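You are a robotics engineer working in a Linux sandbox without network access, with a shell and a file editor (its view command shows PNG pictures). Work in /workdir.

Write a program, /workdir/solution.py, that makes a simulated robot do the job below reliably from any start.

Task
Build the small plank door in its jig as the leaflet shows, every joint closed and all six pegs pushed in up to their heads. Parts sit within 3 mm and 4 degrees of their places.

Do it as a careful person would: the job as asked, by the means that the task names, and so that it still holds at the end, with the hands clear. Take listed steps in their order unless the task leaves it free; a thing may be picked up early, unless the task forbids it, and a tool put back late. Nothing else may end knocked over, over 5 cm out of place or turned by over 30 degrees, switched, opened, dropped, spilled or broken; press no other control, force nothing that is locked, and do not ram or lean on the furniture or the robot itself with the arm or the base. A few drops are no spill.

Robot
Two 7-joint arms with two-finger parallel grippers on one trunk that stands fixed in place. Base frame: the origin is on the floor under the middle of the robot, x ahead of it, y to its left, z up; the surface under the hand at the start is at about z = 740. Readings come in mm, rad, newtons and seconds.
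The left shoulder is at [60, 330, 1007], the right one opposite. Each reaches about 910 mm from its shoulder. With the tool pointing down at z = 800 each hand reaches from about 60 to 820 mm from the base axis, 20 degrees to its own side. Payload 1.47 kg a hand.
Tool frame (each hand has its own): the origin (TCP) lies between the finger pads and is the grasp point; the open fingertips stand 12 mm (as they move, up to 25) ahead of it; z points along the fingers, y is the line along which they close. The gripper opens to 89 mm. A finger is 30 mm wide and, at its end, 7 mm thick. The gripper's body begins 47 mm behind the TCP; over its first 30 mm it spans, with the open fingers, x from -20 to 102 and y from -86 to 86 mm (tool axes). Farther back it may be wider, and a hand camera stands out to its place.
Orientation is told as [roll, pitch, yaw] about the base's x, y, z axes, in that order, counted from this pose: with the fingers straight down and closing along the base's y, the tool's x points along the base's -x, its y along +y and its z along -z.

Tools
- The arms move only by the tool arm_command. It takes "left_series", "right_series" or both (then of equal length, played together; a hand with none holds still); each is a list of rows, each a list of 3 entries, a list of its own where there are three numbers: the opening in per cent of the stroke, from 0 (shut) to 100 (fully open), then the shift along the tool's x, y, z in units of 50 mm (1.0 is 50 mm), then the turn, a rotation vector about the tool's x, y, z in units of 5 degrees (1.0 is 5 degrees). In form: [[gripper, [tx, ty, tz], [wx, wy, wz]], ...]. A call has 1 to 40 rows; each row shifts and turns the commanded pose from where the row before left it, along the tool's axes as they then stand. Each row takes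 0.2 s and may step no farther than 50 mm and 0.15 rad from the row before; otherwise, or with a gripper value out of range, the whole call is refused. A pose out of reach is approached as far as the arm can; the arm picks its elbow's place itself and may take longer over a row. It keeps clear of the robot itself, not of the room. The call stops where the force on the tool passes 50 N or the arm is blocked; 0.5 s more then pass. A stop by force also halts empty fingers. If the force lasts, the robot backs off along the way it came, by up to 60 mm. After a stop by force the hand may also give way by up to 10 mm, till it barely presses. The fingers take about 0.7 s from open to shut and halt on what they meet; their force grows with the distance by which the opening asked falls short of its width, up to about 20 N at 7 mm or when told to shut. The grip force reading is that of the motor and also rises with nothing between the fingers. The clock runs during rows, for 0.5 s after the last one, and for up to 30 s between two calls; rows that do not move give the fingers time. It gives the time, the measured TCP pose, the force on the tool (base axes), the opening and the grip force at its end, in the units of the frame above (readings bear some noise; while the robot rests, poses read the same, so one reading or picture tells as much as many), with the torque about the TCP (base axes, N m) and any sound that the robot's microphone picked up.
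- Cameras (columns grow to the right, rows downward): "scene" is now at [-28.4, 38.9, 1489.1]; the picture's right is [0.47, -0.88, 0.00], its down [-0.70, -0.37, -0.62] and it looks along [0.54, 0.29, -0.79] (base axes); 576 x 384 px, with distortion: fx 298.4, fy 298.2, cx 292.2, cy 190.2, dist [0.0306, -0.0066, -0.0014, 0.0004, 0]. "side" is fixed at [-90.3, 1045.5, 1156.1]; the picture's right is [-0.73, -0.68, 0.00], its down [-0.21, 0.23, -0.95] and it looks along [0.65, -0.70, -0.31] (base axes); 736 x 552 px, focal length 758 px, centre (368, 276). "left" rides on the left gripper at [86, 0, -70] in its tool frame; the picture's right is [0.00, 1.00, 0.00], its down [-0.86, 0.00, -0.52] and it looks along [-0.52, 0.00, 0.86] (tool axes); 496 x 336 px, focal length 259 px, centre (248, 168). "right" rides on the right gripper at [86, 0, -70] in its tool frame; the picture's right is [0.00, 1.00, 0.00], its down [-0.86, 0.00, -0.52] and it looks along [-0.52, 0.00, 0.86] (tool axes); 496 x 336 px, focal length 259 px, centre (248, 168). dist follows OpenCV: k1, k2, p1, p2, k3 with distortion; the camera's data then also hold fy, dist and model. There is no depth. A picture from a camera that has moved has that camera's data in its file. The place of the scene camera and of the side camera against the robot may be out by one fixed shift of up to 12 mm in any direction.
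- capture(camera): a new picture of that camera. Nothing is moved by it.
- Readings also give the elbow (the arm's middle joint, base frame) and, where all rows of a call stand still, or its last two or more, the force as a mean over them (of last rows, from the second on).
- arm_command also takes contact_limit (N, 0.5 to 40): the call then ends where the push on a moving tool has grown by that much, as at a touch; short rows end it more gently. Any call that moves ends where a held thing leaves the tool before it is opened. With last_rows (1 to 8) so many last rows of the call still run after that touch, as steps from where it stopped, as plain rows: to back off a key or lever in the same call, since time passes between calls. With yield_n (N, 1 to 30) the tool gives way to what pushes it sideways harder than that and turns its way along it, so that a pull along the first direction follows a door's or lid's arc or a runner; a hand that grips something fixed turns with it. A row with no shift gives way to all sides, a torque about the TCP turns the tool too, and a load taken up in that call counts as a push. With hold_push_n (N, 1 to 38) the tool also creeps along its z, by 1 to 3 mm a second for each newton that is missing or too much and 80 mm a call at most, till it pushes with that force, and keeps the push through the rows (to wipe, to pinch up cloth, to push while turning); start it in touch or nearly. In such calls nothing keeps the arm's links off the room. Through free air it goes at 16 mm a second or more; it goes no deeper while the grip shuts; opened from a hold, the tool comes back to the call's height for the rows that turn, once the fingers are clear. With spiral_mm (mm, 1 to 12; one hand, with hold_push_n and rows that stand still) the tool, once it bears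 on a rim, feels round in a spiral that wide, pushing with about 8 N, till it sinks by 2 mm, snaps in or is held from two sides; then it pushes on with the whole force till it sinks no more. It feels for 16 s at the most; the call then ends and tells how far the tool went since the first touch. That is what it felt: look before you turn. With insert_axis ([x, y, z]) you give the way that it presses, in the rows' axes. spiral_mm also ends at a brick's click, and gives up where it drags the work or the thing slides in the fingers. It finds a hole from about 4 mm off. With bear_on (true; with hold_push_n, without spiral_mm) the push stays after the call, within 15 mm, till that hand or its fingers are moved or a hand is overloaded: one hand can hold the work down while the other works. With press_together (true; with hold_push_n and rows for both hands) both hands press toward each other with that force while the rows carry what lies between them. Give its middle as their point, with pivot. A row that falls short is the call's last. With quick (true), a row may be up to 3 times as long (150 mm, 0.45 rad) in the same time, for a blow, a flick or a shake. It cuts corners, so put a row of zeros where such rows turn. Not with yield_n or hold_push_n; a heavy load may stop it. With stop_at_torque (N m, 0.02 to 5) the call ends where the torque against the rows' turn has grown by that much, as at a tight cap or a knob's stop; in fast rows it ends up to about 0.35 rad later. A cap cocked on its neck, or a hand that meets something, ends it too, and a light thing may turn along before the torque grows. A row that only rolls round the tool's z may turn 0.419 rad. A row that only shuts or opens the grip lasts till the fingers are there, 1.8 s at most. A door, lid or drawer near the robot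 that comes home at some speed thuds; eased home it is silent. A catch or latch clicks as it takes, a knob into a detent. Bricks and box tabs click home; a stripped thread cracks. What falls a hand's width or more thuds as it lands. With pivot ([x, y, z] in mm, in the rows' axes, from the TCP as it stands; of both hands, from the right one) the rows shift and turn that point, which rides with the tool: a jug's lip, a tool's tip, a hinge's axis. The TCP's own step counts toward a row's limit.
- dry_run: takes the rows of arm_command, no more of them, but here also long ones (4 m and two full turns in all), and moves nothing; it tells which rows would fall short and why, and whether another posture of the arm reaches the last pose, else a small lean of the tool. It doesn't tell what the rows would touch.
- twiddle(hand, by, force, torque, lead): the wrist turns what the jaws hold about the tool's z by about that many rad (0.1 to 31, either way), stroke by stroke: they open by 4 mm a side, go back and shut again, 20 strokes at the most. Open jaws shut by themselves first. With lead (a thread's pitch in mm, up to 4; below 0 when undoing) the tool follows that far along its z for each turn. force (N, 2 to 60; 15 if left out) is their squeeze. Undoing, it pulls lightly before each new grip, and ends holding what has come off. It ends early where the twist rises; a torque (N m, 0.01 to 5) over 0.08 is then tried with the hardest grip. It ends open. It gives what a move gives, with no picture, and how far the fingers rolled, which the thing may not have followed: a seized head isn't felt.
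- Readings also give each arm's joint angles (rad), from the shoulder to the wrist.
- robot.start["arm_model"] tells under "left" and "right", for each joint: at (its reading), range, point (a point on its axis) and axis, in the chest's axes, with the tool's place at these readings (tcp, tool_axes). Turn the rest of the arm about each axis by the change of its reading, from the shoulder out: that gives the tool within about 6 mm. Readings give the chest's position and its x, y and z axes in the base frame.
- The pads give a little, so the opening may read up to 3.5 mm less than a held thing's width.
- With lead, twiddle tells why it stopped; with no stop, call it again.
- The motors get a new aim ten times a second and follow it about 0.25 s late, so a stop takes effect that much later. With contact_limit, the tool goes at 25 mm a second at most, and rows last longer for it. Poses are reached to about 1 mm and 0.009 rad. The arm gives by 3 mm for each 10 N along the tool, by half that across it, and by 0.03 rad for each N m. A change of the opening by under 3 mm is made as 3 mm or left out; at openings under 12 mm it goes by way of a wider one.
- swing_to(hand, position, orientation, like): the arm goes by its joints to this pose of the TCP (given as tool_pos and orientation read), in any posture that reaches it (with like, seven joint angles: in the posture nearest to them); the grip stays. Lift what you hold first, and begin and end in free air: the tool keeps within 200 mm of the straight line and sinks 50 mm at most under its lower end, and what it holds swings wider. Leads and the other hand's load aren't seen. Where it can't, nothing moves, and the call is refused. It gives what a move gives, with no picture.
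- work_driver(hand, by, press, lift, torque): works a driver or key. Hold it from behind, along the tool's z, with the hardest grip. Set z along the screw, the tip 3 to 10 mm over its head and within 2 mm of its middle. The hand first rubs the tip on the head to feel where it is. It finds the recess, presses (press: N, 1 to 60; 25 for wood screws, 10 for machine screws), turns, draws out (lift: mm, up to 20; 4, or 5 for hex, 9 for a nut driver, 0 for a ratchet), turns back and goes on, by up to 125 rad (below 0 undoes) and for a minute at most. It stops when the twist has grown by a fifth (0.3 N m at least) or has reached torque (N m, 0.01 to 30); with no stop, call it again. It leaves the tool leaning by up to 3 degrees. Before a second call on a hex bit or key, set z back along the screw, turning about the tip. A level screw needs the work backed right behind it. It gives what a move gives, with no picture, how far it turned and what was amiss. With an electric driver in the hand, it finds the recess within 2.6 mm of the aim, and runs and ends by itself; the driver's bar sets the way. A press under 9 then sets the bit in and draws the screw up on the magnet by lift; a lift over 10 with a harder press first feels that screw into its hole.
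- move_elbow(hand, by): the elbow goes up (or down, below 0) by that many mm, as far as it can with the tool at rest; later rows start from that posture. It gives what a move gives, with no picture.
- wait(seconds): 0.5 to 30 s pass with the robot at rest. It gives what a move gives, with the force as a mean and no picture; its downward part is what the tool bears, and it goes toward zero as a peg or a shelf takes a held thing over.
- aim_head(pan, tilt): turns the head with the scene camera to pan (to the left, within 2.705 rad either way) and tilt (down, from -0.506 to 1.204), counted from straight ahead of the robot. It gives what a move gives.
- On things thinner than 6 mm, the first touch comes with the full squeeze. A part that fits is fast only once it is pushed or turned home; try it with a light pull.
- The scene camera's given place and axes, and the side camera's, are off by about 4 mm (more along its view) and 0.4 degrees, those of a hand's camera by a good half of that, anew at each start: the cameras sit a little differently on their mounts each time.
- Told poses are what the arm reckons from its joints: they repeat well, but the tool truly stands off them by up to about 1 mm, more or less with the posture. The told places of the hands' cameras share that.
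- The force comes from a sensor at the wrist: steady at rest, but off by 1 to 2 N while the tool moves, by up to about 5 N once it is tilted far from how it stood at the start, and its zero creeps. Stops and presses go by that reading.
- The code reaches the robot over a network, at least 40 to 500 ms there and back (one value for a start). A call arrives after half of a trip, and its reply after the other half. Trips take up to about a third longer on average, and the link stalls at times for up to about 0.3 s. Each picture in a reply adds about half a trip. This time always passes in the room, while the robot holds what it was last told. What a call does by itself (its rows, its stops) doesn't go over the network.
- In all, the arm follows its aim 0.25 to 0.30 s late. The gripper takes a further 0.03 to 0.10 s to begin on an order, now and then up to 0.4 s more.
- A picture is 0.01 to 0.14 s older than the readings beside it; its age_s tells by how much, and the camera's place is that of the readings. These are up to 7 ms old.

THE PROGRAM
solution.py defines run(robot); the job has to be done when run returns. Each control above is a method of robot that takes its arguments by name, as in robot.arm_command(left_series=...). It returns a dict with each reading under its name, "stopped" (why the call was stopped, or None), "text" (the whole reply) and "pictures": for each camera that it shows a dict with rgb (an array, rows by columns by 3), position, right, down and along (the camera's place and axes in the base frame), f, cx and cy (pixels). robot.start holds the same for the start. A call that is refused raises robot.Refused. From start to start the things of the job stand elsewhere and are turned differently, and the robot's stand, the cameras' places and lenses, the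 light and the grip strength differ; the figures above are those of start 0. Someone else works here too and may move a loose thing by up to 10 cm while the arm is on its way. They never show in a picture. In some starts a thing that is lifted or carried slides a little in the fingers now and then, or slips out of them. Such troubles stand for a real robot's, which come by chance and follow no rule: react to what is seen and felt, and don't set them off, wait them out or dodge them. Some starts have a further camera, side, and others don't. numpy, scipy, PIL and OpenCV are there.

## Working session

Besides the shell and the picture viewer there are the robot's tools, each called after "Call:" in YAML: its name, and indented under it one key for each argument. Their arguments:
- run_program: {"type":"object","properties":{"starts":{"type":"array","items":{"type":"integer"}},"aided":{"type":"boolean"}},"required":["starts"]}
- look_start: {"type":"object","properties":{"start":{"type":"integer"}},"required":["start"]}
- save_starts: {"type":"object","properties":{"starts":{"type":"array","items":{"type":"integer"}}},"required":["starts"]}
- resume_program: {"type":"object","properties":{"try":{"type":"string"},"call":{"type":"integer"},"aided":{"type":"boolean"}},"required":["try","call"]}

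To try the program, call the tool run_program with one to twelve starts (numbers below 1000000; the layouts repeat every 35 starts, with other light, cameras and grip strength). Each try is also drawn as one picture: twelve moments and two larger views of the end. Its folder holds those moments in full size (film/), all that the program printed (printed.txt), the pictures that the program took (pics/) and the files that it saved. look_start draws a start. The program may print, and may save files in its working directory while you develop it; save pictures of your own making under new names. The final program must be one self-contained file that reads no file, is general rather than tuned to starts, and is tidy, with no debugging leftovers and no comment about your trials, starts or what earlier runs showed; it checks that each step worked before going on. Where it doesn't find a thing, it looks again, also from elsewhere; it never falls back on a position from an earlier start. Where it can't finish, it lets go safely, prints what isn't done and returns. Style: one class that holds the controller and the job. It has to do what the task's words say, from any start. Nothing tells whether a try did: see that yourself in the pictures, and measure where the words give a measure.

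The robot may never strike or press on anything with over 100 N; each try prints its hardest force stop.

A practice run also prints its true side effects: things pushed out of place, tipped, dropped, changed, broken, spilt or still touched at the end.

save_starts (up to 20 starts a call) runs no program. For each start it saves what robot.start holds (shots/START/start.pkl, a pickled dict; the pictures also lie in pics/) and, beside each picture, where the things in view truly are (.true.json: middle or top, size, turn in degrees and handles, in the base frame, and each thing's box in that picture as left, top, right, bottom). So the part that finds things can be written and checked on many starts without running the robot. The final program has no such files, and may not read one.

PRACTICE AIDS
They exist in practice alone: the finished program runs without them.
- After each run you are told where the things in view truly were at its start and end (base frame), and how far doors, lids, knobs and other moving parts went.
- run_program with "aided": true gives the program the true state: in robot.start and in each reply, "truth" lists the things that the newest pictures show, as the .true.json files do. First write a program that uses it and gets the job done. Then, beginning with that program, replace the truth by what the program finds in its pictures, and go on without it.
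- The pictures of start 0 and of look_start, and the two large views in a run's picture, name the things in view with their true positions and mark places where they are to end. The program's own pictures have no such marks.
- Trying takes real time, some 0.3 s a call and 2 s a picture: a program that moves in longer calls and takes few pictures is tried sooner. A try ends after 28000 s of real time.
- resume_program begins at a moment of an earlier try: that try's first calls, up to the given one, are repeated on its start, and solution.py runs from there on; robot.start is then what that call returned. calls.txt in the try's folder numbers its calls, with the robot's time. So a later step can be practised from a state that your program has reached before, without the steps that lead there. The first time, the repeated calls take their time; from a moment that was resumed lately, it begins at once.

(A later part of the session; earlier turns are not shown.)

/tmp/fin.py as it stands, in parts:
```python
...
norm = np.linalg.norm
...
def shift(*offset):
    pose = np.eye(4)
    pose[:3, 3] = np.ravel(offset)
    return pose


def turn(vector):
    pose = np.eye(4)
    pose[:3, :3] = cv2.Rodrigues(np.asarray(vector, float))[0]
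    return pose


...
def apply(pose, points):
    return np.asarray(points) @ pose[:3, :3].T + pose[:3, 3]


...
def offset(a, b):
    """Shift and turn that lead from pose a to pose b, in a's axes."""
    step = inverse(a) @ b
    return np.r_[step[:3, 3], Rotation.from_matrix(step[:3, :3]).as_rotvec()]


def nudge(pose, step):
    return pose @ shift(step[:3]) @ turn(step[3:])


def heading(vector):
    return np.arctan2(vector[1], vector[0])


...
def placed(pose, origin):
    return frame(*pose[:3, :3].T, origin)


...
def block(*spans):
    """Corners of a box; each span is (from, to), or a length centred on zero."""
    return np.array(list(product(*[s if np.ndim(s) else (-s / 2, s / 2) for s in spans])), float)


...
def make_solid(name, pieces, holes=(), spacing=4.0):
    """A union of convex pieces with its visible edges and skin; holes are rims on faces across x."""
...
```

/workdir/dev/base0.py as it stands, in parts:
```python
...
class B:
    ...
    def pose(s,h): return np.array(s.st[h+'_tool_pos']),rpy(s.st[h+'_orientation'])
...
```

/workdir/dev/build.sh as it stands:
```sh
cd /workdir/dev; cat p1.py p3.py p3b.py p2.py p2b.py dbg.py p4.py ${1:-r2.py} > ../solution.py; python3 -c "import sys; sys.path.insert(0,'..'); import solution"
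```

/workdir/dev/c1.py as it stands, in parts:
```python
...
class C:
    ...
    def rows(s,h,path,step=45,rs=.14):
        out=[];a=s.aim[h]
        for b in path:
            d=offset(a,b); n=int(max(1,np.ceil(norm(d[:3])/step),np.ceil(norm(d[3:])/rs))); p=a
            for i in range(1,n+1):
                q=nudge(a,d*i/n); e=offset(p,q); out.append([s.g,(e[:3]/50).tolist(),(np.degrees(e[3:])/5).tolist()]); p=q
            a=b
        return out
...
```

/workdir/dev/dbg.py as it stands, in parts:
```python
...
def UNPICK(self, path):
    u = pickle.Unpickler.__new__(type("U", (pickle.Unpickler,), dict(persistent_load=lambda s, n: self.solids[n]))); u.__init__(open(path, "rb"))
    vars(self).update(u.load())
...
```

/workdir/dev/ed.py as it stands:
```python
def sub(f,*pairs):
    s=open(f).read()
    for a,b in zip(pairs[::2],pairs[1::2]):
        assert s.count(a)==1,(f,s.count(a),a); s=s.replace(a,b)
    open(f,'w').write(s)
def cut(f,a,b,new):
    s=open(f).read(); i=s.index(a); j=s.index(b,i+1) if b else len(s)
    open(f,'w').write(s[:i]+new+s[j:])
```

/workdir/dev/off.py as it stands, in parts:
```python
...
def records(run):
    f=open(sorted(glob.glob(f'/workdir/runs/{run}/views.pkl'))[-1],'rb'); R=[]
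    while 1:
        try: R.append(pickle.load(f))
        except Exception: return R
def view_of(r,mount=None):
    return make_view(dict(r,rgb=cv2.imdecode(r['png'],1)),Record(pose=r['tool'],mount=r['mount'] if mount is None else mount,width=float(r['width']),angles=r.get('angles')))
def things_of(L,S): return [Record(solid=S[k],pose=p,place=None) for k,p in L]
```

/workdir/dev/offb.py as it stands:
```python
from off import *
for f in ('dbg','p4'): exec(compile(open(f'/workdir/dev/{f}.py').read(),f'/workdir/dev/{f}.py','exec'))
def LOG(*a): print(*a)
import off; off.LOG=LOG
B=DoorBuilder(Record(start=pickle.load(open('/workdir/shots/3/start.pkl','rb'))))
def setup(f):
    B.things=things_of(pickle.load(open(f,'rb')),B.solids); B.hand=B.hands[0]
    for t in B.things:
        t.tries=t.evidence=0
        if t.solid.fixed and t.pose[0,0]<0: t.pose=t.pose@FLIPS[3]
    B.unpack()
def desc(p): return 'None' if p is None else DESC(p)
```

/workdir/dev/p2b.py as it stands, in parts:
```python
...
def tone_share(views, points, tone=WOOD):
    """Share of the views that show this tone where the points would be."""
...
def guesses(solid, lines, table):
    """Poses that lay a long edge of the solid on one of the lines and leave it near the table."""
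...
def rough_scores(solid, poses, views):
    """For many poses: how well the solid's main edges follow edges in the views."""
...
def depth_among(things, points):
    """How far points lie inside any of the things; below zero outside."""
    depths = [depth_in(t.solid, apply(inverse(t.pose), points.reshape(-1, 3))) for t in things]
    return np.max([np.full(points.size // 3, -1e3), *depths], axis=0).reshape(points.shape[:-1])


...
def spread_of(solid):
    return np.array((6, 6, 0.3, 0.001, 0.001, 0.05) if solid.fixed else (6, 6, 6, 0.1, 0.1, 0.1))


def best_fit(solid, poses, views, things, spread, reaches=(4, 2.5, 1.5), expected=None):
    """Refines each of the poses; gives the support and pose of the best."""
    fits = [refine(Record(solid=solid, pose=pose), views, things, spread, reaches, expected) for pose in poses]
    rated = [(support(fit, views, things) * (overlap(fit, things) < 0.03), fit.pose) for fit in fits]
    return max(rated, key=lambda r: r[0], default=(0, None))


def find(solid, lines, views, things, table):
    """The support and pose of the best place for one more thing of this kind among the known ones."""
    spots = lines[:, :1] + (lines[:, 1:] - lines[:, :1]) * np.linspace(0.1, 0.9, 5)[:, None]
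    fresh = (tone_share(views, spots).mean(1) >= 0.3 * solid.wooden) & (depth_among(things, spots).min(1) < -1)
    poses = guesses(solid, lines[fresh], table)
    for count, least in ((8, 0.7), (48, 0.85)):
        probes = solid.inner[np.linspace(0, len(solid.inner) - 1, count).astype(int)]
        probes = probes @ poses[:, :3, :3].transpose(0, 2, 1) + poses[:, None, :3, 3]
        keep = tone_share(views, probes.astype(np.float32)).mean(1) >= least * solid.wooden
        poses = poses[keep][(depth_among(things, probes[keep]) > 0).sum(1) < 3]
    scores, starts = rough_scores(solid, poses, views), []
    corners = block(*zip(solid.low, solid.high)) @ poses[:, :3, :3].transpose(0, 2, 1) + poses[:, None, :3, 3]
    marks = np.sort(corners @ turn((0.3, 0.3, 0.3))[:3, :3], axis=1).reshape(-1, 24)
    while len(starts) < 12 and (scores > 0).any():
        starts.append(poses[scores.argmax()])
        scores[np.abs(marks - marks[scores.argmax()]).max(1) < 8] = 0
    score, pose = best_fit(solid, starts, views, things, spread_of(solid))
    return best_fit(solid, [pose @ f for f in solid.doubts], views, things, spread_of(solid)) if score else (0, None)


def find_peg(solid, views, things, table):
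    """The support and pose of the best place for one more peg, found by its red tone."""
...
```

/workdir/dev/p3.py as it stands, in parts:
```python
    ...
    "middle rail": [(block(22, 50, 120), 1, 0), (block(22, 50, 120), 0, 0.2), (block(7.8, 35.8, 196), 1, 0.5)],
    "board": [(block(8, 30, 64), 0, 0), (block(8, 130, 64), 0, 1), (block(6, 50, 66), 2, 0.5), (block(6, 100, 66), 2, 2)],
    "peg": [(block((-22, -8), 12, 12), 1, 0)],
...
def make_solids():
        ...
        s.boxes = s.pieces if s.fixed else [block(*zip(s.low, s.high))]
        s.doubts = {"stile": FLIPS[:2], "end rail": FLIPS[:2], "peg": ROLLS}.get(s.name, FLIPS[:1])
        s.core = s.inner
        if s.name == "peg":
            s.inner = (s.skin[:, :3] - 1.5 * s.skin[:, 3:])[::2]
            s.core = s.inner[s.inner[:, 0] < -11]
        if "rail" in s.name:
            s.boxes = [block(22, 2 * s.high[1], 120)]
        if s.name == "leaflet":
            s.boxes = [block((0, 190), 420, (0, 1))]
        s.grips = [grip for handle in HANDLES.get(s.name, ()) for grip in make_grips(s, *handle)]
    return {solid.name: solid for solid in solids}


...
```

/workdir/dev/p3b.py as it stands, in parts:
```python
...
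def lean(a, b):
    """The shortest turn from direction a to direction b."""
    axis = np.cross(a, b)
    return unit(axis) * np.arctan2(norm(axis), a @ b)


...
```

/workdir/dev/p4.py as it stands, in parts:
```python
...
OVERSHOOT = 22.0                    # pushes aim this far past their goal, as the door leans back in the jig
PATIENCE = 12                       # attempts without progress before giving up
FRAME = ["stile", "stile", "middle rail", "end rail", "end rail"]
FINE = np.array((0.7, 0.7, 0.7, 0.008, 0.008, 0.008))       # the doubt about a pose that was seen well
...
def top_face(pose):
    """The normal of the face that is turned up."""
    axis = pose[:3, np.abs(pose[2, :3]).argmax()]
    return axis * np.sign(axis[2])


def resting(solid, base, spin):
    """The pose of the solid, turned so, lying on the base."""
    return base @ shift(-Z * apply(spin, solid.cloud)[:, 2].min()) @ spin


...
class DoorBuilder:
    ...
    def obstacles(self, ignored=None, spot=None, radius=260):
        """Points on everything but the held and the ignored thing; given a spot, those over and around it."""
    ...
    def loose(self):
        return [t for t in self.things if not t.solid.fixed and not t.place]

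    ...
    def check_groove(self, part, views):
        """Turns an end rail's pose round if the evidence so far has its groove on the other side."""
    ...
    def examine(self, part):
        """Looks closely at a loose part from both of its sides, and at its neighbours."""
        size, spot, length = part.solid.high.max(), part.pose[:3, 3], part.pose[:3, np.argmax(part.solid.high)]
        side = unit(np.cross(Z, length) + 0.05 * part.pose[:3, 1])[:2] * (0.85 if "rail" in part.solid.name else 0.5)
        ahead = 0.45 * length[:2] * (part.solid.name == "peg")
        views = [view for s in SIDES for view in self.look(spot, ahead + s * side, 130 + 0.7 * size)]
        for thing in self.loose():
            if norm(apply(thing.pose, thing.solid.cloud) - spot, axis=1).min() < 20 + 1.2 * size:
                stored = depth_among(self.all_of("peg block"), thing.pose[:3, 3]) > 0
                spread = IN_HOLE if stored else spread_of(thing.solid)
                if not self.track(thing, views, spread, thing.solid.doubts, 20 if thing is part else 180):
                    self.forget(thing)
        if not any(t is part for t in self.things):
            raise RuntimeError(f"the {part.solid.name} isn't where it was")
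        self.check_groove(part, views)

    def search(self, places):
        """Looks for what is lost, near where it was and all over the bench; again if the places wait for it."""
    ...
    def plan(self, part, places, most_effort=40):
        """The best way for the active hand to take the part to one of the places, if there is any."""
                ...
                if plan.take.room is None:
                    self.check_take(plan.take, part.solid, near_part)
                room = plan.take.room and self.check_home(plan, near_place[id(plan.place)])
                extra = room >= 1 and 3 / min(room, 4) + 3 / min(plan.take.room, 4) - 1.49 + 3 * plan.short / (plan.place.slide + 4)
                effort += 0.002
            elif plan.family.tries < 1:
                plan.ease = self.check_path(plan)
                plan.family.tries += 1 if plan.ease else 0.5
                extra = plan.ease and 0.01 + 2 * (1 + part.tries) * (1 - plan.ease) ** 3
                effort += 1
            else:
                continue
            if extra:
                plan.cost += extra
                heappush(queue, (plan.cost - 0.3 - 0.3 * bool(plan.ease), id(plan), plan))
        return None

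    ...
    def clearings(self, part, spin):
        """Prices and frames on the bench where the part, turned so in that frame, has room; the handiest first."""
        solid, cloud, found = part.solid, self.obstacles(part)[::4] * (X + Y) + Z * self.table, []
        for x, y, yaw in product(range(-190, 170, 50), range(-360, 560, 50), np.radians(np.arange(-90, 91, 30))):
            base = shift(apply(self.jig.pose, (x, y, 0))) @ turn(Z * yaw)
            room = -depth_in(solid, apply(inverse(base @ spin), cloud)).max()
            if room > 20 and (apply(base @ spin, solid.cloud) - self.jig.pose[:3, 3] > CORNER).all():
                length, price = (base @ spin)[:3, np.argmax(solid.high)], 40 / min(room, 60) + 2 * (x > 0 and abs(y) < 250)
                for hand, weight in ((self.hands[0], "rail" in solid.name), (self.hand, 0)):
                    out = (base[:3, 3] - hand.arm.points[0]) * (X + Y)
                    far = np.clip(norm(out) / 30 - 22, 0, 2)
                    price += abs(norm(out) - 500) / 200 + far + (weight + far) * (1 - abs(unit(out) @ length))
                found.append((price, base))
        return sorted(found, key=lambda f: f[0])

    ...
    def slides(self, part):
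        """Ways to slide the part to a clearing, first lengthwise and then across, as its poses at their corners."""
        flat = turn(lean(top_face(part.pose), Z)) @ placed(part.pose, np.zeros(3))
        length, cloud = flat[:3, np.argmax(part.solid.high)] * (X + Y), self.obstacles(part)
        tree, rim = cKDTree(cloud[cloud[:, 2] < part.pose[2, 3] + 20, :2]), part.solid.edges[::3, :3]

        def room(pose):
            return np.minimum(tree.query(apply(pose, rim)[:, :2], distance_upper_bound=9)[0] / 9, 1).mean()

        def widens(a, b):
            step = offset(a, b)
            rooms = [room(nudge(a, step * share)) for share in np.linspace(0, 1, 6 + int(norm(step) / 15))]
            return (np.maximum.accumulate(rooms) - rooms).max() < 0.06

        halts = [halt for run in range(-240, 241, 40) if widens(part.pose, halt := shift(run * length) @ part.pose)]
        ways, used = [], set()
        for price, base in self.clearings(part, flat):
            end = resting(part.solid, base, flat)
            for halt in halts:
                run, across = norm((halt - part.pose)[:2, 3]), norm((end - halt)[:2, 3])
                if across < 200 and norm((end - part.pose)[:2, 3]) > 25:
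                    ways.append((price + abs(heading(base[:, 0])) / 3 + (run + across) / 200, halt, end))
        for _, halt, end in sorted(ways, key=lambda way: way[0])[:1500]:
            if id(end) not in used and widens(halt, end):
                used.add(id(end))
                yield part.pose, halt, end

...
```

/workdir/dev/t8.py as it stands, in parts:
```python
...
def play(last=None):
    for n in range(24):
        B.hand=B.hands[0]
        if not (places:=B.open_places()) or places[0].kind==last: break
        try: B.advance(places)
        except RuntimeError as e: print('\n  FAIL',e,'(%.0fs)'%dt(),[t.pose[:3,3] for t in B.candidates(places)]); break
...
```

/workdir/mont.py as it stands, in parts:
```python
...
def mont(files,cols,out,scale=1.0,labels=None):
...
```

View /workdir/view/a.png

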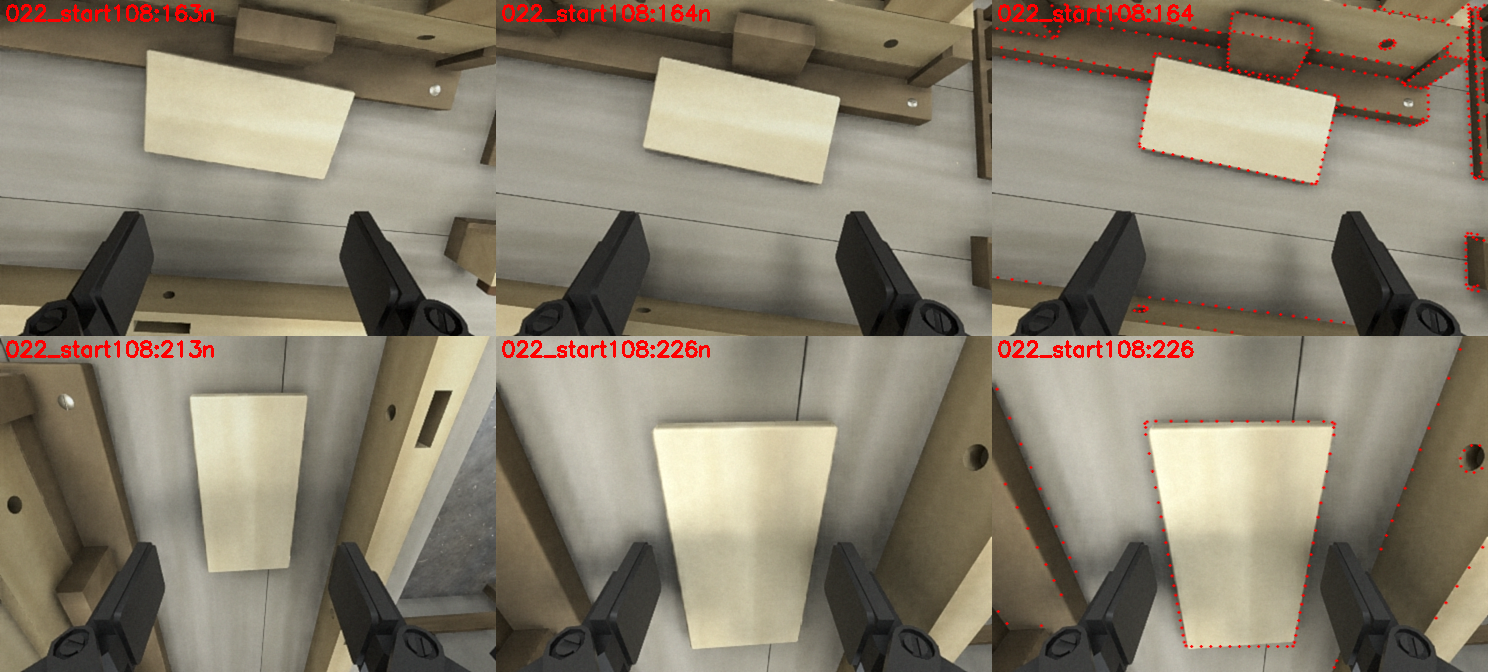

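```bash
cd /workdir/dev; sed -n 110,163p p1.py; cat > t39.py <<'E'
from off import *
R=records('022_start108')
ims=[]
for i,(x,y) in ((226,(157,93)),(226,(340,91)),(226,(170,310)),(213,(191,60)),(213,(306,59)),(163,(324,178)),(163,(146,150)),(164,(325,183))):
    im=cv2.imdecode(R[i]['png'],1)[...,::-1]
    ims.append(cv2.resize(im[y-20:y+20,x-24:x+24],None,fx=7,fy=7,interpolation=cv2.INTER_CUBIC))
mont(ims,4,'/workdir/view/a.png',1,['']*8)
E
python3 t39.py
```

```text
                yield np.r_[a + (b - a) * (k + 0.5) / count, direction, faces[i, :3], faces[j, :3]]


def piece_skin(corners, faces, spacing):
    """Rows of point and normal spread over the faces of a convex piece."""
    for face in faces:
        u = unit(np.cross(face[:3], np.eye(3)[np.argmin(np.abs(face[:3]))]))
        axes = np.array([u, np.cross(face[:3], u)])
        flat = corners[np.abs(corners @ face[:3] + face[3]) < 1e-4] @ axes.T
        ticks = [np.linspace(a, b, 2 * max(1, round((b - a) / spacing)) + 1)[1::2]
                 for a, b in zip(flat.min(0), flat.max(0))]
        points = np.stack(np.meshgrid(*ticks), -1).reshape(-1, 2) @ axes - face[:3] * face[3]
        points = points[(points @ faces[:, :3].T + faces[:, 3]).max(1) < 1e-3]
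        yield np.c_[points, np.tile(face[:3], (len(points), 1))]


def make_solid(name, pieces, holes=(), spacing=4.0):
    """A union of convex pieces with its visible edges and skin; holes are rims on faces across x."""
    faces = [piece_faces(p) for p in pieces]
    most = max(map(len, faces))
    planes = np.vstack([f[np.arange(most) % len(f)] for f in faces])
    corners = np.vstack(pieces)
    solid = Record(name=name, pieces=pieces, normals=planes[:, :3], levels=planes[:, 3],
                   layout=(len(pieces), most), low=corners.min(0), high=corners.max(0))
    edges = np.array([e for p, f in zip(pieces, faces) for e in piece_edges(p, f, spacing)])
    across = np.cross(edges[:, 3:6], edges[:, 6:9])
    filled = np.mean([depth_in(solid, edges[:, :3] + 0.1 * (np.cos(a) * edges[:, 6:9] + np.sin(a) * across)) > 0
                      for a in (np.arange(24) + 0.5) * np.pi / 12], axis=0)
    edges = np.c_[edges, filled][(np.abs(filled - 0.5) > 0.03) & (filled < 0.9)]
    rims = [np.r_[c + HOLE_RADIUS * (np.cos(a) * Y + np.sin(a) * Z), np.cos(a) * Z - np.sin(a) * Y,
                  np.sign(c[0]) * X, np.sign(c[0]) * X, 0.25]
            for c in holes for a in np.arange(10) * np.pi / 5]
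    solid.edges = np.vstack([edges, *rims])
    skin = np.vstack([s for p, f in zip(pieces, faces) for s in piece_skin(p, f, 1.6 * spacing)])
    solid.skin = skin[depth_in(solid, skin[:, :3] + 0.1 * skin[:, 3:]) < 0]
    solid.inner = (solid.skin[:, :3] - 3 * solid.skin[:, 3:])[::3]
    solid.cloud = np.vstack([corners, edges[:, :3], solid.skin[:, :3]])
    return solid


def hides(solid, eye, points, slack=0.05):
    """Which of the sight lines from the eye to the points, all in the solid's axes, it cuts."""
    rays = points - eye
    rays[np.abs(rays) < 1e-9] = 1e-9
    a, b = (solid.low + slack - eye) / rays, (solid.high - slack - eye) / rays
    cut = np.maximum(np.minimum(a, b).max(1), 0) < np.minimum(np.maximum(a, b).min(1), 1)
    if cut.any():
        rate = (solid.normals @ rays[cut].T + 3e-10).reshape(*solid.layout, -1)
        at = -(solid.normals @ eye + solid.levels + slack).reshape(*solid.layout, 1) / rate
        enter = np.maximum(np.where(rate < 0, at, 0).max(1), 0)
        cut[cut] = (enter < np.minimum(np.where(rate > 0, at, 1).min(1), 1)).any(0)
    return cut
```

View /workdir/view/a.png

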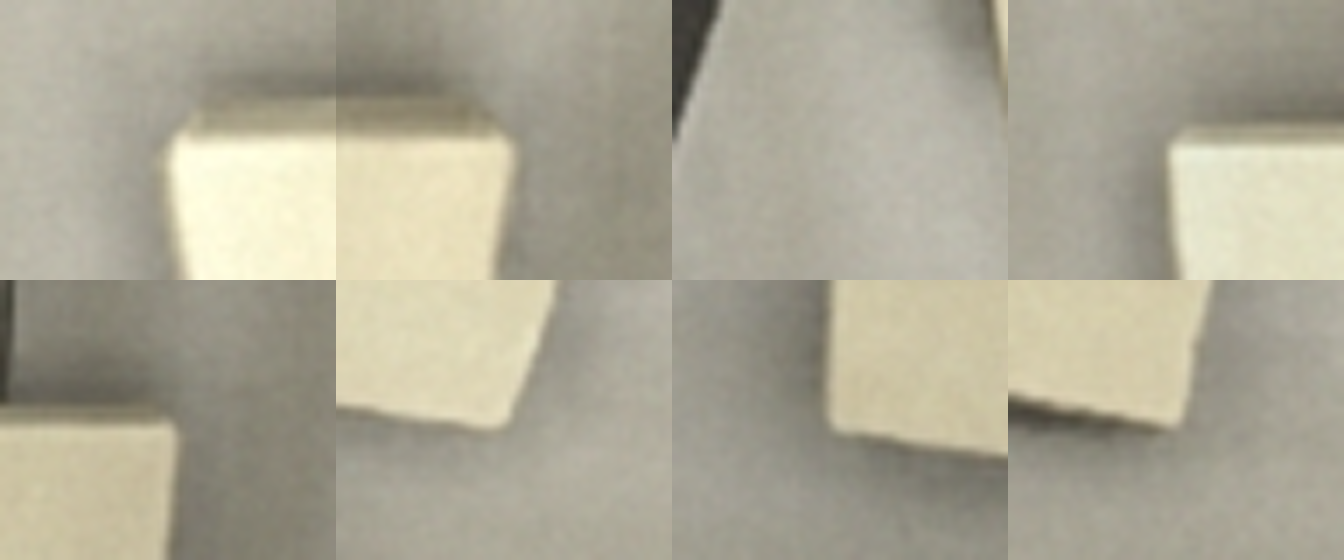

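```bash
cd /workdir/dev; cat > t40.py <<'E'
from offb import *
models={'cur':[np.r_[block(8,129,63),block(5,132,66)]],
 'c1':[np.r_[block(8,130,64),block(6,132,66)]],
 'small':[np.r_[block(8,129,63),block(6,131,65)]],
 'box':[block(7,131,65)],'box2':[block(7.4,130.4,64.4)],'box3':[block(8,130,64)]}
S={}
for k,p in models.items():
    s=S[k]=make_solid('board',p); s.fixed=False; s.wooden=.3; s.core=s.inner
def trial(R,idx,near,spread,pr=True):
    V=[view_of(R[i]) for i in idx]; T=things_of(R[idx[-1]]['things'],B.solids)
    b=min([t for t in T if t.solid.name=='board'],key=lambda t:norm(t.pose[:3,3]-near)); O=[t for t in T if t is not b]
    out=[]
    for k,s in S.items():
        sc,p=best_fit(s,[b.pose],V,O,spread,(6,4,2.5,1.5)); out.append((sc,p))
    if pr: print(idx,' | '.join('%s %.2f z%.1f t%.1f'%(k,sc,p[2,3],np.degrees(np.arccos(abs(p[2,0])))) for k,(sc,p) in zip(S,out)))
    return out
R=records('022_start108'); sp=spread_of(S['cur'])
for i in (163,172,181,183,185,187,193,199,211,214,223): trial(R,[i,i+1],(630,130,745),sp)
for i in (213,225,226): trial(R,[i],(630,130,745),FINE)
import re
for run in ('022_start62','022_start66','022_start71','022_start124','022_start112'):
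    R=records(run); last=[]; rows={}
    for l in open(f'../runs/{run}/log.txt'):
        if m:=re.match(r'\s*\d+\s+view (\d+)$',l.rstrip()):
            last=(last if fresh else [])+[int(m[1])] if 'fresh' in dir() else [int(m[1])]; fresh=True
        elif 'track' in l or 'find' in l:
            fresh=False
            if 'track board' in l and 'unseen' not in l:
                p=np.array(re.findall(r'\[([^\]]*)\]',l)[1].split(),float); idx=last[-2:]
                key=('door' if p[2]>800 else 'rack',len(idx))
                o=trial(R,idx,p,FINE if len(idx)==1 else 3*FINE if key[0]=='door' else sp,False)
                rows.setdefault(key,[]).append([(sc,q[2,3]-min((781,836,902),key=lambda z:abs(z-q[2,3]))) for sc,q in o])
    for k,v in rows.items():
        v=np.array(v); print(run[9:],k,len(v),'mean',v[:,:,0].mean(0),'min',v[:,:,0].min(0),'dz',v[:,:,1].mean(0).round(1),v[:,:,1].std(0).round(1))
E
timeout 570 python3 t40.py
```

```text
[163, 164] cur 0.43 z750.7 t14.1 | c1 0.43 z750.2 t14.1 | small 0.43 z751.4 t15.0 | box 0.47 z750.9 t14.1 | box2 0.42 z751.4 t14.4 | box3 0.38 z751.6 t14.6
[172, 173] cur 0.45 z751.0 t12.4 | c1 0.46 z750.6 t12.4 | small 0.45 z751.9 t14.3 | box 0.50 z751.4 t13.9 | box2 0.47 z752.0 t13.4 | box3 0.44 z752.2 t12.9
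[181, 182] cur 0.59 z750.9 t14.0 | c1 0.61 z750.4 t14.5 | small 0.54 z751.5 t14.1 | box 0.61 z750.6 t13.8 | box2 0.52 z750.8 t13.0 | box3 0.48 z750.8 t12.5
[183, 184] cur 0.74 z750.4 t13.6 | c1 0.74 z750.0 t13.8 | small 0.71 z752.1 t14.5 | box 0.73 z750.2 t13.7 | box2 0.63 z751.0 t14.3 | box3 0.64 z751.9 t15.4
[185, 186] cur 0.64 z750.7 t12.8 | c1 0.65 z750.3 t12.9 | small 0.60 z751.4 t14.1 | box 0.66 z750.9 t13.8 | box2 0.60 z751.3 t13.1 | box3 0.54 z751.5 t12.6
[187, 188] cur 0.59 z750.4 t13.8 | c1 0.61 z750.0 t14.3 | small 0.55 z750.8 t13.5 | box 0.61 z750.4 t14.0 | box2 0.53 z750.7 t13.2 | box3 0.50 z750.7 t12.6
[193, 194] cur 0.61 z751.5 t17.0 | c1 0.67 z750.1 t13.7 | small 0.71 z752.3 t15.6 | box 0.70 z750.4 t13.3 | box2 0.59 z751.3 t14.6 | box3 0.64 z751.6 t16.7
[199, 200] cur 0.40 z751.2 t14.8 | c1 0.41 z750.8 t14.8 | small 0.37 z752.1 t14.8 | box 0.81 z751.6 t13.7 | box2 0.81 z752.3 t14.5 | box3 0.81 z752.6 t15.0
[211, 212] cur 0.56 z744.2 t4.7 | c1 0.57 z744.2 t4.4 | small 0.60 z744.5 t4.2 | box 0.59 z743.4 t0.4 | box2 0.54 z743.9 t1.4 | box3 0.53 z744.1 t2.3
[214, 215] cur 0.40 z744.3 t4.7 | c1 0.42 z744.0 t5.3 | small 0.37 z744.4 t4.5 | box 0.36 z744.1 t5.3 | box2 0.33 z744.2 t4.9 | box3 0.33 z744.0 t1.3
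[223, 224] cur 0.59 z744.5 t4.2 | c1 0.60 z744.2 t4.8 | small 0.60 z744.4 t4.3 | box 0.62 z743.6 t0.4 | box2 0.57 z743.9 t1.1 | box3 0.52 z744.0 t1.9
[213] cur 0.36 z744.2 t4.7 | c1 0.39 z744.2 t4.7 | small 0.49 z744.1 t4.8 | box 0.51 z744.2 t4.8 | box2 0.65 z744.1 t4.8 | box3 0.66 z744.2 t4.8
[225] cur 0.48 z744.6 t4.2 | c1 0.42 z744.6 t4.2 | small 0.58 z744.4 t4.2 | box 0.53 z744.5 t4.2 | box2 0.67 z744.3 t4.2 | box3 0.71 z744.5 t4.2
[226] cur 0.44 z744.3 t4.2 | c1 0.42 z744.3 t4.2 | small 0.52 z744.0 t4.2 | box 0.49 z744.2 t4.2 | box2 0.63 z743.9 t4.2 | box3 0.66 z743.9 t4.2
62 ('rack', 2) 4 mean [0.76 0.75 0.76 0.82 0.81 0.71] min [0.74 0.71 0.72 0.81 0.79 0.68] dz [ 0.  -0.4  0.1 -0.2  0.1  0.4] [0.4 0.4 0.4 0.4 0.4 0.5]
62 ('rack', 1) 8 mean [0.69 0.67 0.68 0.59 0.65 0.65] min [0.63 0.62 0.6  0.43 0.55 0.59] dz [-0.1 -0.1 -0.   0.   0.  -0. ] [0.3 0.3 0.3 0.4 0.4 0.4]
62 ('door', 2) 4 mean [0.65 0.66 0.65 0.78 0.73 0.65] min [0.54 0.58 0.59 0.74 0.69 0.62] dz [0.6 0.3 0.8 0.1 0.3 0.2] [0.5 0.5 0.2 0.2 0.2 0.3]
66 ('rack', 2) 4 mean [0.72 0.68 0.73 0.81 0.82 0.71] min [0.71 0.64 0.69 0.79 0.82 0.68] dz [0.9 0.4 0.9 0.6 0.9 1.1] [0.1 0.1 0.1 0.1 0.1 0.1]
66 ('rack', 1) 8 mean [0.68 0.66 0.69 0.62 0.69 0.68] min [0.65 0.6  0.64 0.51 0.64 0.6 ] dz [0.9 0.8 0.8 0.9 0.9 0.9] [0.1 0.1 0.2 0.1 0.1 0.1]
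66 ('door', 2) 5 mean [0.62 0.62 0.65 0.76 0.73 0.67] min [0.52 0.52 0.57 0.73 0.7  0.64] dz [1.1 0.9 1.2 0.4 0.7 0.8] [0.9 0.8 0.8 0.6 0.6 0.5]
71 ('rack', 2) 4 mean [0.77 0.74 0.77 0.83 0.81 0.66] min [0.74 0.71 0.77 0.81 0.78 0.64] dz [-0.2 -0.7 -0.1 -0.2  0.1  0.2] [0.2 0.1 0.1 0.1 0.1 0.2]
71 ('rack', 1) 8 mean [0.68 0.66 0.67 0.63 0.68 0.67] min [0.64 0.63 0.62 0.57 0.62 0.62] dz [-0.3 -0.3 -0.3 -0.2 -0.2 -0.3] [0.2 0.2 0.2 0.2 0.2 0.2]
71 ('door', 2) 4 mean [0.64 0.67 0.67 0.81 0.77 0.69] min [0.58 0.63 0.62 0.79 0.76 0.66] dz [0.5 0.5 0.6 0.3 0.5 0.3] [0.5 0.2 0.3 0.3 0.3 0.3]
124 ('rack', 2) 8 mean [0.74 0.71 0.75 0.79 0.79 0.69] min [0.69 0.67 0.68 0.75 0.67 0.64] dz [-3.9 -4.4 -3.8 -4.3 -3.9 -3.6] [12.3 12.4 12.3 12.3 12.3 12.4]
124 ('rack', 1) 12 mean [0.68 0.64 0.7  0.63 0.69 0.67] min [0.6  0.5  0.59 0.53 0.62 0.59] dz [-5.6 -5.6 -5.6 -5.5 -5.5 -5.5] [14.  14.1 13.9 14.  13.9 13.9]
124 ('door', 1) 4 mean [0.65 0.62 0.66 0.64 0.63 0.6 ] min [0.56 0.58 0.61 0.6  0.58 0.49] dz [70.7 70.7 70.7 70.7 70.7 70.6] [55.5 55.6 55.3 55.4 55.3 55.4]
124 ('door', 2) 4 mean [0.61 0.63 0.63 0.77 0.75 0.66] min [0.53 0.58 0.55 0.75 0.74 0.6 ] dz [0.7 0.6 0.9 0.4 0.6 0.6] [0.5 0.2 0.4 0.2 0.2 0.2]
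112 ('rack', 2) 4 mean [0.77 0.73 0.79 0.84 0.81 0.65] min [0.73 0.7  0.77 0.81 0.79 0.62] dz [-0.3 -0.8 -0.2 -0.3  0.1  0.3] [0.3 0.3 0.3 0.2 0.2 0.1]
112 ('rack', 1) 8 mean [0.68 0.65 0.67 0.61 0.68 0.66] min [0.57 0.53 0.52 0.52 0.63 0.53] dz [-0.4 -0.4 -0.4 -0.3 -0.3 -0.4] [0.3 0.3 0.3 0.3 0.3 0.3]
112 ('door', 2) 4 mean [0.66 0.67 0.67 0.8  0.76 0.67] min [0.6  0.59 0.62 0.77 0.74 0.66] dz [0.4 0.2 0.5 0.  0.2 0.3] [0.4 0.3 0.3 0.4 0.3 0.2]
```

```bash
cd /workdir/dev; awk '$1>=1085 && $1<=1152' ../runs/022_start64/log.txt | grep -vE "unseen| view |CHECK" | sed -E 's/ +/ /g' | cut -c1-330 | tail -42; grep CHECKPOINT ../runs/022_start108/log.txt | tail -14 | tr '\n' ';'
```

```text
 1086 move [ 600.23 431.05 1129.63] miss [-0.47 2.52 2.72 -0.18 0.46 -0.3 ] F [ 1. 1.3 -1.5] [-0.12 -0.08 -0.18] 0.0 [ 1.55 -0.39 -1.42 1.66 2.57 -0.68 0.25]
 1088 swing [ 0.77 -0.59 -0.94 2.13 0.34 1.07 -2.13] [ 0.77 -0.59 -0.94 2.13 0.34 1.07 -2.13]
 1088 text every row is in reach
 1090 move [519.93 548.03 873.79] miss [ 0.09 -0.15 -0.07 0.27 0.12 -0.04] F [ 0. -2.1 0.9] [0.29 0.04 0.1 ] 88.8 [ 1.37 -0.82 -1.95 2. 0.09 0.92 -2.58]
 1091 text every row is in reach
 1093 move [472.01 460.65 909.92] miss [ 0.85 -0.22 -0.67 -0.01 -0.05 -0.22] F [ 1.2 0.7 -0.7] [-0.08 0.08 -0.09] 88.8 [ 0.45 -0.41 -0.87 2.81 0.02 0.01 -2.11]
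 1093 track stile 92 [0.71] [572.3 290.85 790.45] [ 0.02 -0.08 0.12 0.01 -0.12 -0.04]
 1094 track peg 132 [0.76 0.64 0.75 0.36 0.4 0.33 0.14 0.11 0.17 0.09 0.06 0.1 0.04 0.03 0.04 0.03 0.03 0.03] [569.52 455.37 786.69] [-0.25 -0.51 -0.51 13.08 -0.01 -0. ]
 1094 inspect peg [-0.25 -0.51 -0.51 13.08 -0.01 -0. ] [0.72 0.25]
 1094 text every row is in reach
 1095 move [404.56 672.99 811.69] miss [ 0.72 -0.16 -0.36 0.2 -0.15 -0.03] F [-0.5 -2.1 1.1] [ 0.3 -0.01 0.12] 88.8 [ 1.29 -1.04 -2.11 1.67 -0.12 1.32 -2.63]
 1096 text every row is in reach
 1098 move [402.64 604.75 859.22] miss [ 0.21 -0.04 -0.67 0.11 0.13 0.11] F [ 0.9 0.6 -0.6] [-0.08 0.09 -0.04] 88.8 [ 0.58 -0.26 -1.34 2.57 -0.3 0.38 -2.41]
 1098 track peg 132 [0.77 0.77 0.6 ] [419.61 591.29 766.98] [-0.21 0.83 0.38 -9.76 0.01 -0.01]
 1120 PLAN peg at [420. 591. 767.] -> [569. 290. 787.] cost 3.6 ease 0.00 w 12/26 pick [ 0. -20. 0.] home [ 0. -20. 0.] short 4 grip [-33. 1. 15.] n24
 1127 move [ 448.1 571.98 1129.63] miss [-0.33 0.33 -0.83 -0.1 0.24 -0.07] F [ 0.5 0.3 -1. ] [-0.03 0.03 -0.03] 88.8 [ 0.29 -0.42 -0.71 1.97 -0.25 1.19 -1.84]
 1129 swing [ 2. 0.33 -2.7 1.97 0.38 1.22 2.35] [ 1.85 0.35 -2.59 1.96 0.44 1.25 2.31]
 1129 text every row is in reach
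 1131 move [386.52 591.26 841.1 ] miss [-0.77 0.55 -0.1 -0.01 -0.08 -0.15] F [ 1.2 0.4 -0.4] [-0.06 0.13 -0.03] 70.0 [ 1.79 0.08 -2.5 2.6 0.69 0.43 1.83]
 1131 move [386.52 591.26 841.1 ] miss [-0.1 -0.25 -0.15 -0.07 -0. -0.18] F [ 1.2 0. -0.1] [-0.01 0.15 -0.02] 70.0 [ 1.79 0.08 -2.5 2.6 0.69 0.43 1.83]
 1132 track peg 51 [0.65] [419.64 591.31 767.02] [ 0.03 0.01 0.05 -0. 0. 0. ]
 1133 move [386.53 591.27 841.13] miss [-0.06 -0.13 -0.3 -0.07 -0. -0.18] F [ 1.1 0.2 -0.4] [-0.02 0.12 -0.03] 26.4 [ 1.79 0.08 -2.5 2.6 0.69 0.43 1.83]
 1134 move [386.55 591.27 781.14] miss [-0.42 0.58 0.02 -0.07 -0. -0.18] F [ 0.6 0.5 -0.5] [-0.07 0.05 -0.03] 26.4 {'contact_limit': 8} [ 1.77 -0.16 -2.45 2.61 0.7 0.18 1.76]
 1135 track peg 51 [0.64] [419.7 591.28 767.14] [ 0.05 -0.05 0.12 0. 0.02 0. ]
 1136 move [386.73 591.35 781.21] miss [-0.5 0.6 0.13 -0.07 -0. -0.18] F [ 0.7 0.8 -0.5] [-0.12 0.07 -0.06] 12.0 [ 1.77 -0.16 -2.45 2.61 0.7 0.18 1.76]
 1137 move [348.75 591.32 781.37] miss [-1.49 0.68 0.1 -0.07 -0.12 -0.18] F [ 0.7 0.6 -0.7] [-0.08 0.06 -0.05] 12.0 {'contact_limit': 25} [ 1.66 -0.07 -2.39 2.68 0.88 0.23 1.56]
 1140 move [348.75 591.32 856.37] miss [-1.31 0.5 0.77 0.04 -0.05 -0.18] F [ 1.1 0.6 -0.5] [-0.08 0.12 -0.06] 12.0 {'contact_limit': 25} [ 1.7 0.25 -2.49 2.67 0.79 0.56 1.7 ]
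 1140 track peg 31 [0.66 0.66 0.63] [380.6 590.76 843.01] [ 0.16 0.08 0.39 -0.01 0.14 0.02]
 1143 move [ 447.51 570.14 1142.83] miss [-0.96 0.96 0.34 -0.09 0.07 -0.24] F [ 0.3 0.4 -0.7] [-0.06 -0.01 -0.04] 12.0 [ 1.66 0.39 -2.5 1.92 0.5 1.32 2.23]
 1143 REFUSED [ 1.66 0.39 -2.5 1.92 0.5 1.32 2.23] [ 1.47 -0.69 -0.94 1.91 -0.74 1.38 -2.53] 'it found no way there; nothing moved'
 1144 move [ 479.71 519.5 1142.83] miss [-0.15 0.67 0.11 -0.11 0.19 -0.08] F [ 0.6 0.2 -0.5] [-0.03 0.05 -0.03] 12.0 [ 1.74 0.41 -2.44 1.92 0.51 1.29 2.13]
 1147 swing [ 1.69 0.42 -2.2 1.71 0.31 1.83 -0.57] [ 1.64 0.45 -2.18 1.71 0.34 1.84 -0.6 ]
 1147 REFUSED [ 1.64 0.45 -2.18 1.71 0.34 1.84 -0.6 ] [ 1.47 -0.69 -0.94 1.91 -0.74 1.38 -2.53] 'it found no way there; nothing moved'
 1147 REFUSED [ 1.64 0.45 -2.18 1.71 0.34 1.84 -0.6 ] [ 1.18 -0.35 -0.94 1.68 -0.3 1.95 -1.36] 'it found no way there; nothing moved'
 1148 REFUSED [ 1.64 0.45 -2.18 1.71 0.34 1.84 -0.6 ] [-1.68 0.69 2.21 1.91 -0.74 1.38 -2.53] 'it found no way there; nothing moved'
 1148 REFUSED [ 1.64 0.45 -2.18 1.71 0.34 1.84 -0.6 ] [-0.01 -0.06 0.03 1.69 -0.24 2.34 -1.71] 'it found no way there; nothing moved'
 1149 REFUSED [ 1.64 0.45 -2.18 1.71 0.34 1.84 -0.6 ] [ 1.03 -0.15 -1.07 1.65 -0.05 2.31 -0.84] 'it found no way there; nothing moved'
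 1149 SETBACK there is no way to the place of the peg
 1150 move [ 383.36 402.19 1142.91] miss [ 0.14 -0.34 -0.02 -0.11 -0.01 0.02] F [ 0.1 -0.2 0.1] [ 0.02 0. -0.02] 12.0 {'contact_limit': 25} [ 1.71 0.58 -2.34 1.82 0.37 1.87 -0.71]
  908 CHECKPOINT 372 view 95;  993 CHECKPOINT 419 view 106; 1048 CHECKPOINT 461 view 116; 1115 CHECKPOINT 505 view 127; 1139 CHECKPOINT 525 view 132; 1291 CHECKPOINT 630 view 165; 1325 CHECKPOINT 657 view 174; 1389 CHECKPOINT 692 view 185; 1414 CHECKPOINT 704 view 189; 1442 CHECKPOINT 716 view 193; 1470 CHECKPOINT 730 view 197; 1511 CHECKPOINT 759 view 204; 1557 CHECKPOINT 796 view 214; 1563 CHECKPOINT 802 view 216;
```

```bash
cd /workdir/dev; cp p4.py p4_022.py; python3 - <<'E'
from ed import sub
sub('p3.py','''(block(6, 50, 66), 2, 0.5), (block(6, 100, 66), 2, 2)],''','''
              (block(5.8, 50, 66), 2, 0.5), (block(5.8, 100, 66), 2, 2)],''',
'''0, 1), 
''','''0, 1),
''',
'''        if s.name == "leaflet":''','''        if s.name == "board":       # its chamfers show as single edges
            s.edges = make_solid(s.name, [block(7.3, 130.6, 64.6)]).edges
        if s.name == "leaflet":''')
sub('p2b.py','''def find(solid, lines, views, things, table):
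    """The support and pose of the best place for one more thing of this kind among the known ones."""
    spots = lines[:, :1] + (lines[:, 1:] - lines[:, :1]) * np.linspace(0.1, 0.9, 5)[:, None]
    fresh = (tone_share(views, spots).mean(1) >= 0.3 * solid.wooden) & (depth_among(things, spots).min(1) < -1)
    poses = guesses(solid, lines[fresh], table)
    for count''','''def plausible(solid, poses, views, things):
    """Those of the poses that put the solid where the views show wood and no other thing is."""
    for count''',
'''.sum(1) < 3]
    scores, starts = rough_scores(solid, poses, views), []
''','''.sum(1) < 3]
    return poses


def find(solid, lines, views, things, table):
    """The support and pose of the best place for one more thing of this kind among the known ones."""
    spots = lines[:, :1] + (lines[:, 1:] - lines[:, :1]) * np.linspace(0.1, 0.9, 5)[:, None]
    lines = lines[(tone_share(views, spots).mean(1) >= 0.3 * solid.wooden) & (depth_among(things, spots).min(1) < -1)]
    batches = [plausible(solid, guesses(solid, some, table), views, things)
               for some in np.array_split(lines, 1 + len(lines) // 40)]
    poses, scores, starts = np.concatenate(batches), np.hstack([rough_scores(solid, b, views) for b in batches]), []
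''')
sub('p4.py','PATIENCE = 12  ','PATIENCE = 24  ',
'''(1 + part.tries) * (1 - plan.ease) ** 3''','''(1 + part.tries) * (1 - plan.ease) ** 3 + 3 * (plan.ease < 0.1)''',
'''        self.check_groove(part, views)

    def search''','''        if part.solid.name == "board" and part.pose[2, 3] < self.table + 6.2:
            part.pose = resting(part.solid, shift(*part.pose[:2, 3], self.table), levelled(part.pose))
        self.check_groove(part, views)

    def search''',
'''def resting(solid''','''def levelled(pose):
    """The nearest turn in which a face is level."""
    return turn(lean(top_face(pose), Z)) @ placed(pose, np.zeros(3))


def resting(solid''',
'''        flat = turn(lean(top_face(part.pose), Z)) @ placed(part.pose, np.zeros(3))
''','''        flat = levelled(part.pose)
''')
E
sed -n 14,18p p3.py
cat > t41.py <<'E'
from t8 import *
for call in sys.argv[1:]:
    UNPICK(B,f'../runs/022_start108/state_{call}.pkl')
    b=[t for t in B.loose() if t.solid.name=='board'][0]; print('\n==',call,b.pose[:3,3],b.tries)
    if b.pose[2,3]<746: b.pose=resting(b.solid,shift(*b.pose[:2,3],B.table),levelled(b.pose))
    print(len(list(islice(B.slides(b),16))),'slides')
    play('stile')
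E
timeout 500 python3 t41.py 692 730 796 | cut -c1-220;  timeout 200 python3 t8.py 64 | tail -1 | cut -c140-
```

```text
    "middle rail": [(block(22, 50, 120), 1, 0), (block(22, 50, 120), 0, 0.2), (block(7.8, 35.8, 196), 1, 0.5)],
    "board": [(block(8, 30, 64), 0, 0), (block(8, 130, 64), 0, 1),
              (block(5.8, 50, 66), 2, 0.5), (block(5.8, 100, 66), 2, 2)],
    "peg": [(block((-22, -8), 12, 12), 1, 0)],
}

== 692 [653.56 162.59 750.44] 0
0 slides
PLAN none board [653.56 162.59 750.44]

  FAIL no part can be taken (5s) [array([653.56, 162.59, 750.44])]

== 730 [653.39 162.2  751.28] 0
0 slides
PLAN none board [653.39 162.2  751.28]

  FAIL no part can be taken (6s) [array([653.39, 162.2 , 751.28])]

== 796 [599.43  97.53 744.15] 1
6 slides

  board at [599. 98. 743.] -> [722. 325. 901.] cost 4.4 ease 0.38 w 66/80 pick [-0. -0. 91.] home [ 0. -90. 90.] short 24 grip [-17. -1. 0.] n34 (2s) 
n46 (0s) s1.00/0(0s) p0.69/0(3s) p0.34/12(12s) p0.35/0(6s) p1.00/0(2s) p1.00/0(0s) p1.00/0(0s) 
```

```bash
cd /workdir/dev; cat > t42.py <<'E'
from t8 import *
UNPICK(B,f'../runs/022_start108/state_692.pkl')
part=[t for t in B.loose() if t.solid.name=='board'][0]; flat=levelled(part.pose)
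print([(t.solid.name,t.pose[:3,3].round()) for t in B.things if t.solid.fixed or t.solid.name=='stile'])
C=B.clearings(part,flat); print(len(C))
cloud=B.obstacles(part); tree, rim = cKDTree(cloud[cloud[:, 2] < part.pose[2, 3] + 20, :2]), part.solid.edges[::3, :3]
room=lambda pose: np.minimum(tree.query(apply(pose, rim)[:, :2], distance_upper_bound=9)[0] / 9, 1).mean()
for pr,b in C:
    if norm(b[:2,3]-part.pose[:2,3])<260:
        end=resting(part.solid,b,flat); st=offset(part.pose,end)
        print(round(pr,1),b[:2,3],round(heading(b[:,0]),2),np.array([room(nudge(part.pose,st*s)) for s in np.linspace(0,1,6+int(norm(st)/15))]))
print(np.array([b[:2,3] for pr,b in C[:10]]).T)
E
python3 t42.py
```

```text
[('jig', array([722., 240., 739.])), ('stand', array([722., 540., 740.])), ('peg block', array([579., 540., 740.])), ('peg block', array([579., -80., 739.])), ('rack', array([722., -80., 739.])), ('leaflet', array([918., 337., 740.])), ('stile', array([722., 239., 789.])), ('stile', array([516., 204., 760.]))]
174
11.5 [881.88  80.1 ] 1.05 [0.72 0.67 0.62 0.56 0.5  0.37 0.29 0.31 0.41 0.5  0.55 0.64 0.7  0.79 0.83 0.88 0.92 0.99 1.   1.   1.   1.  ]
13.3 [831.88  80.09] 0.0 [0.72 0.67 0.65 0.57 0.51 0.49 0.24 0.24 0.22 0.48 0.53 0.53 0.66 0.67 0.71 0.88 1.   1.   1.  ]
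13.5 [831.87 130.09] 0.0 [0.72 0.68 0.64 0.57 0.52 0.39 0.23 0.24 0.39 0.5  0.56 0.6  0.67 0.71 0.82 1.   1.   1.  ]
13.6 [831.87 180.09] 0.0 [0.72 0.66 0.61 0.56 0.49 0.29 0.23 0.21 0.47 0.53 0.58 0.64 0.69 0.75 1.   1.   1.  ]
13.8 [831.86 230.09] 0.0 [0.72 0.68 0.63 0.58 0.53 0.38 0.26 0.22 0.37 0.5  0.55 0.61 0.67 0.71 0.82 1.   1.   1.  ]
13.8 [831.85 330.09] 0.0 [0.72 0.66 0.66 0.6  0.54 0.51 0.45 0.25 0.25 0.21 0.4  0.5  0.54 0.54 0.66 0.65 0.71 0.74 0.98 1.   1.   1.  ]
14.0 [831.86 280.09] 0.0 [0.72 0.66 0.66 0.57 0.54 0.47 0.27 0.26 0.24 0.39 0.5  0.55 0.58 0.66 0.68 0.71 0.93 1.   1.   1.  ]
[[531.81 581.82 581.82 531.81 581.81 581.81 581.81 581.81 581.81 581.81]
 [730.07 680.07 680.07 780.07 730.07 730.07 730.07 730.07 730.07 730.07]]
```

```bash
cd /workdir/dev; python3 - <<'E'
from ed import sub
sub('p4.py','''        for x, y, yaw in product(range(-190, 170, 50), range(-360, 560, 50), np.radians(np.arange(-90, 91, 30))):
            base = shift(apply(self.jig.pose, (x, y, 0))) @ turn(Z * yaw)
''','''        grid = self.jig.pose @ shift(*self.random.uniform(-50, 0, 2), 0)
        for x, y, yaw in product(range(-140, 170, 50), range(-310, 560, 50), np.radians(np.arange(-90, 91, 30))):
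            base = shift(apply(grid, (x, y, 0))) @ turn(Z * yaw)
''')
E
(timeout 560 python3 t8.py 33r 56r 73r 77r 89r 36r 40r 43r 10r 46r 15r 17r 18r 9r 14r 20r 26r 27r 39r 94r 35r 48r 58r 22r 31r 2>&1 | grep -E "==|ASIDE|DRAG|FAIL|Error" | cut -c1-130 > /tmp/a.txt &); timeout 500 python3 t41.py 692 704 730 | cut -c1-220; grep -n "" ../runs/022_start108/calls.txt | sed -n '524,527p' | cut -c1-200
```

```text
== 692 [653.56 162.59 750.44] 0
6 slides
PLAN none board [653.56 162.59 750.44]

  DRAG left board [array([653., 162.]), array([653., 162.]), array([607., 191.])] [ -1. -31. 177.] [ -1. -17. 177.] (5s) 
  board at [600. 191. 743.] -> [722. 325. 901.] cost 4.5 ease 0.36 w 66/80 pick [-0. 0. 87.] home [ 0. -90. 90.] short 24 grip [-17. -1. 0.] n34 (2s) 
== 704 [653.47 162.55 750.44] 0
6 slides
PLAN none board [653.47 162.55 750.44]

  DRAG right board [array([653., 162.]), array([653., 162.]), array([591.,  65.])] [ -1. -31. 177.] [ -1. -17. 177.] (12s) 
  board at [584. 65. 743.] -> [722. 325. 901.] cost 4.7 ease 0.33 w 66/80 pick [ -0. 0. -93.] home [ 0. -90. -90.] short 24 grip [-17. -1. 0.] n32 (3s) 
== 730 [653.39 162.2  751.28] 0
6 slides
PLAN none board [653.39 162.2  751.28]

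  DRAG left board [array([652., 162.]), array([652., 162.]), array([592., 186.])] [ -1. -32. 177.] [ -1. -17. 177.] (5s) 
  board at [585. 186. 743.] -> [722. 325. 901.] cost 4.4 ease 0.39 w 66/80 pick [ 0. 0. -93.] home [ 0. -90. -90.] short 24 grip [-17. -1. 0.] n32 (2s) 
524:524 1173.7 s arm_command
525:525 1174.0 s dry_run
526:526 1177.9 s arm_command
527:527 1178.2 s capture
```

```bash
cd /workdir; echo '{"limit":4200,"text":1,"resume":["022_start108",525]}' > dev/conf.json; sh dev/build.sh; sleep 120; cat /tmp/a.txt
```

```text
(no output)
```

Call:
resume_program:
  try: "022_start108"
  call: 524

```text
start 108: the program ran to its end; ended at 2220 s after 320 calls; force stops 0; side effects: none; picture: runs/023_start108/film.png
truly, at the start (base frame, mm): 
truly, at the end (base frame, mm): 
Not done: board, stile, peg, peg, peg, peg, peg, peg (no part can be taken)
```

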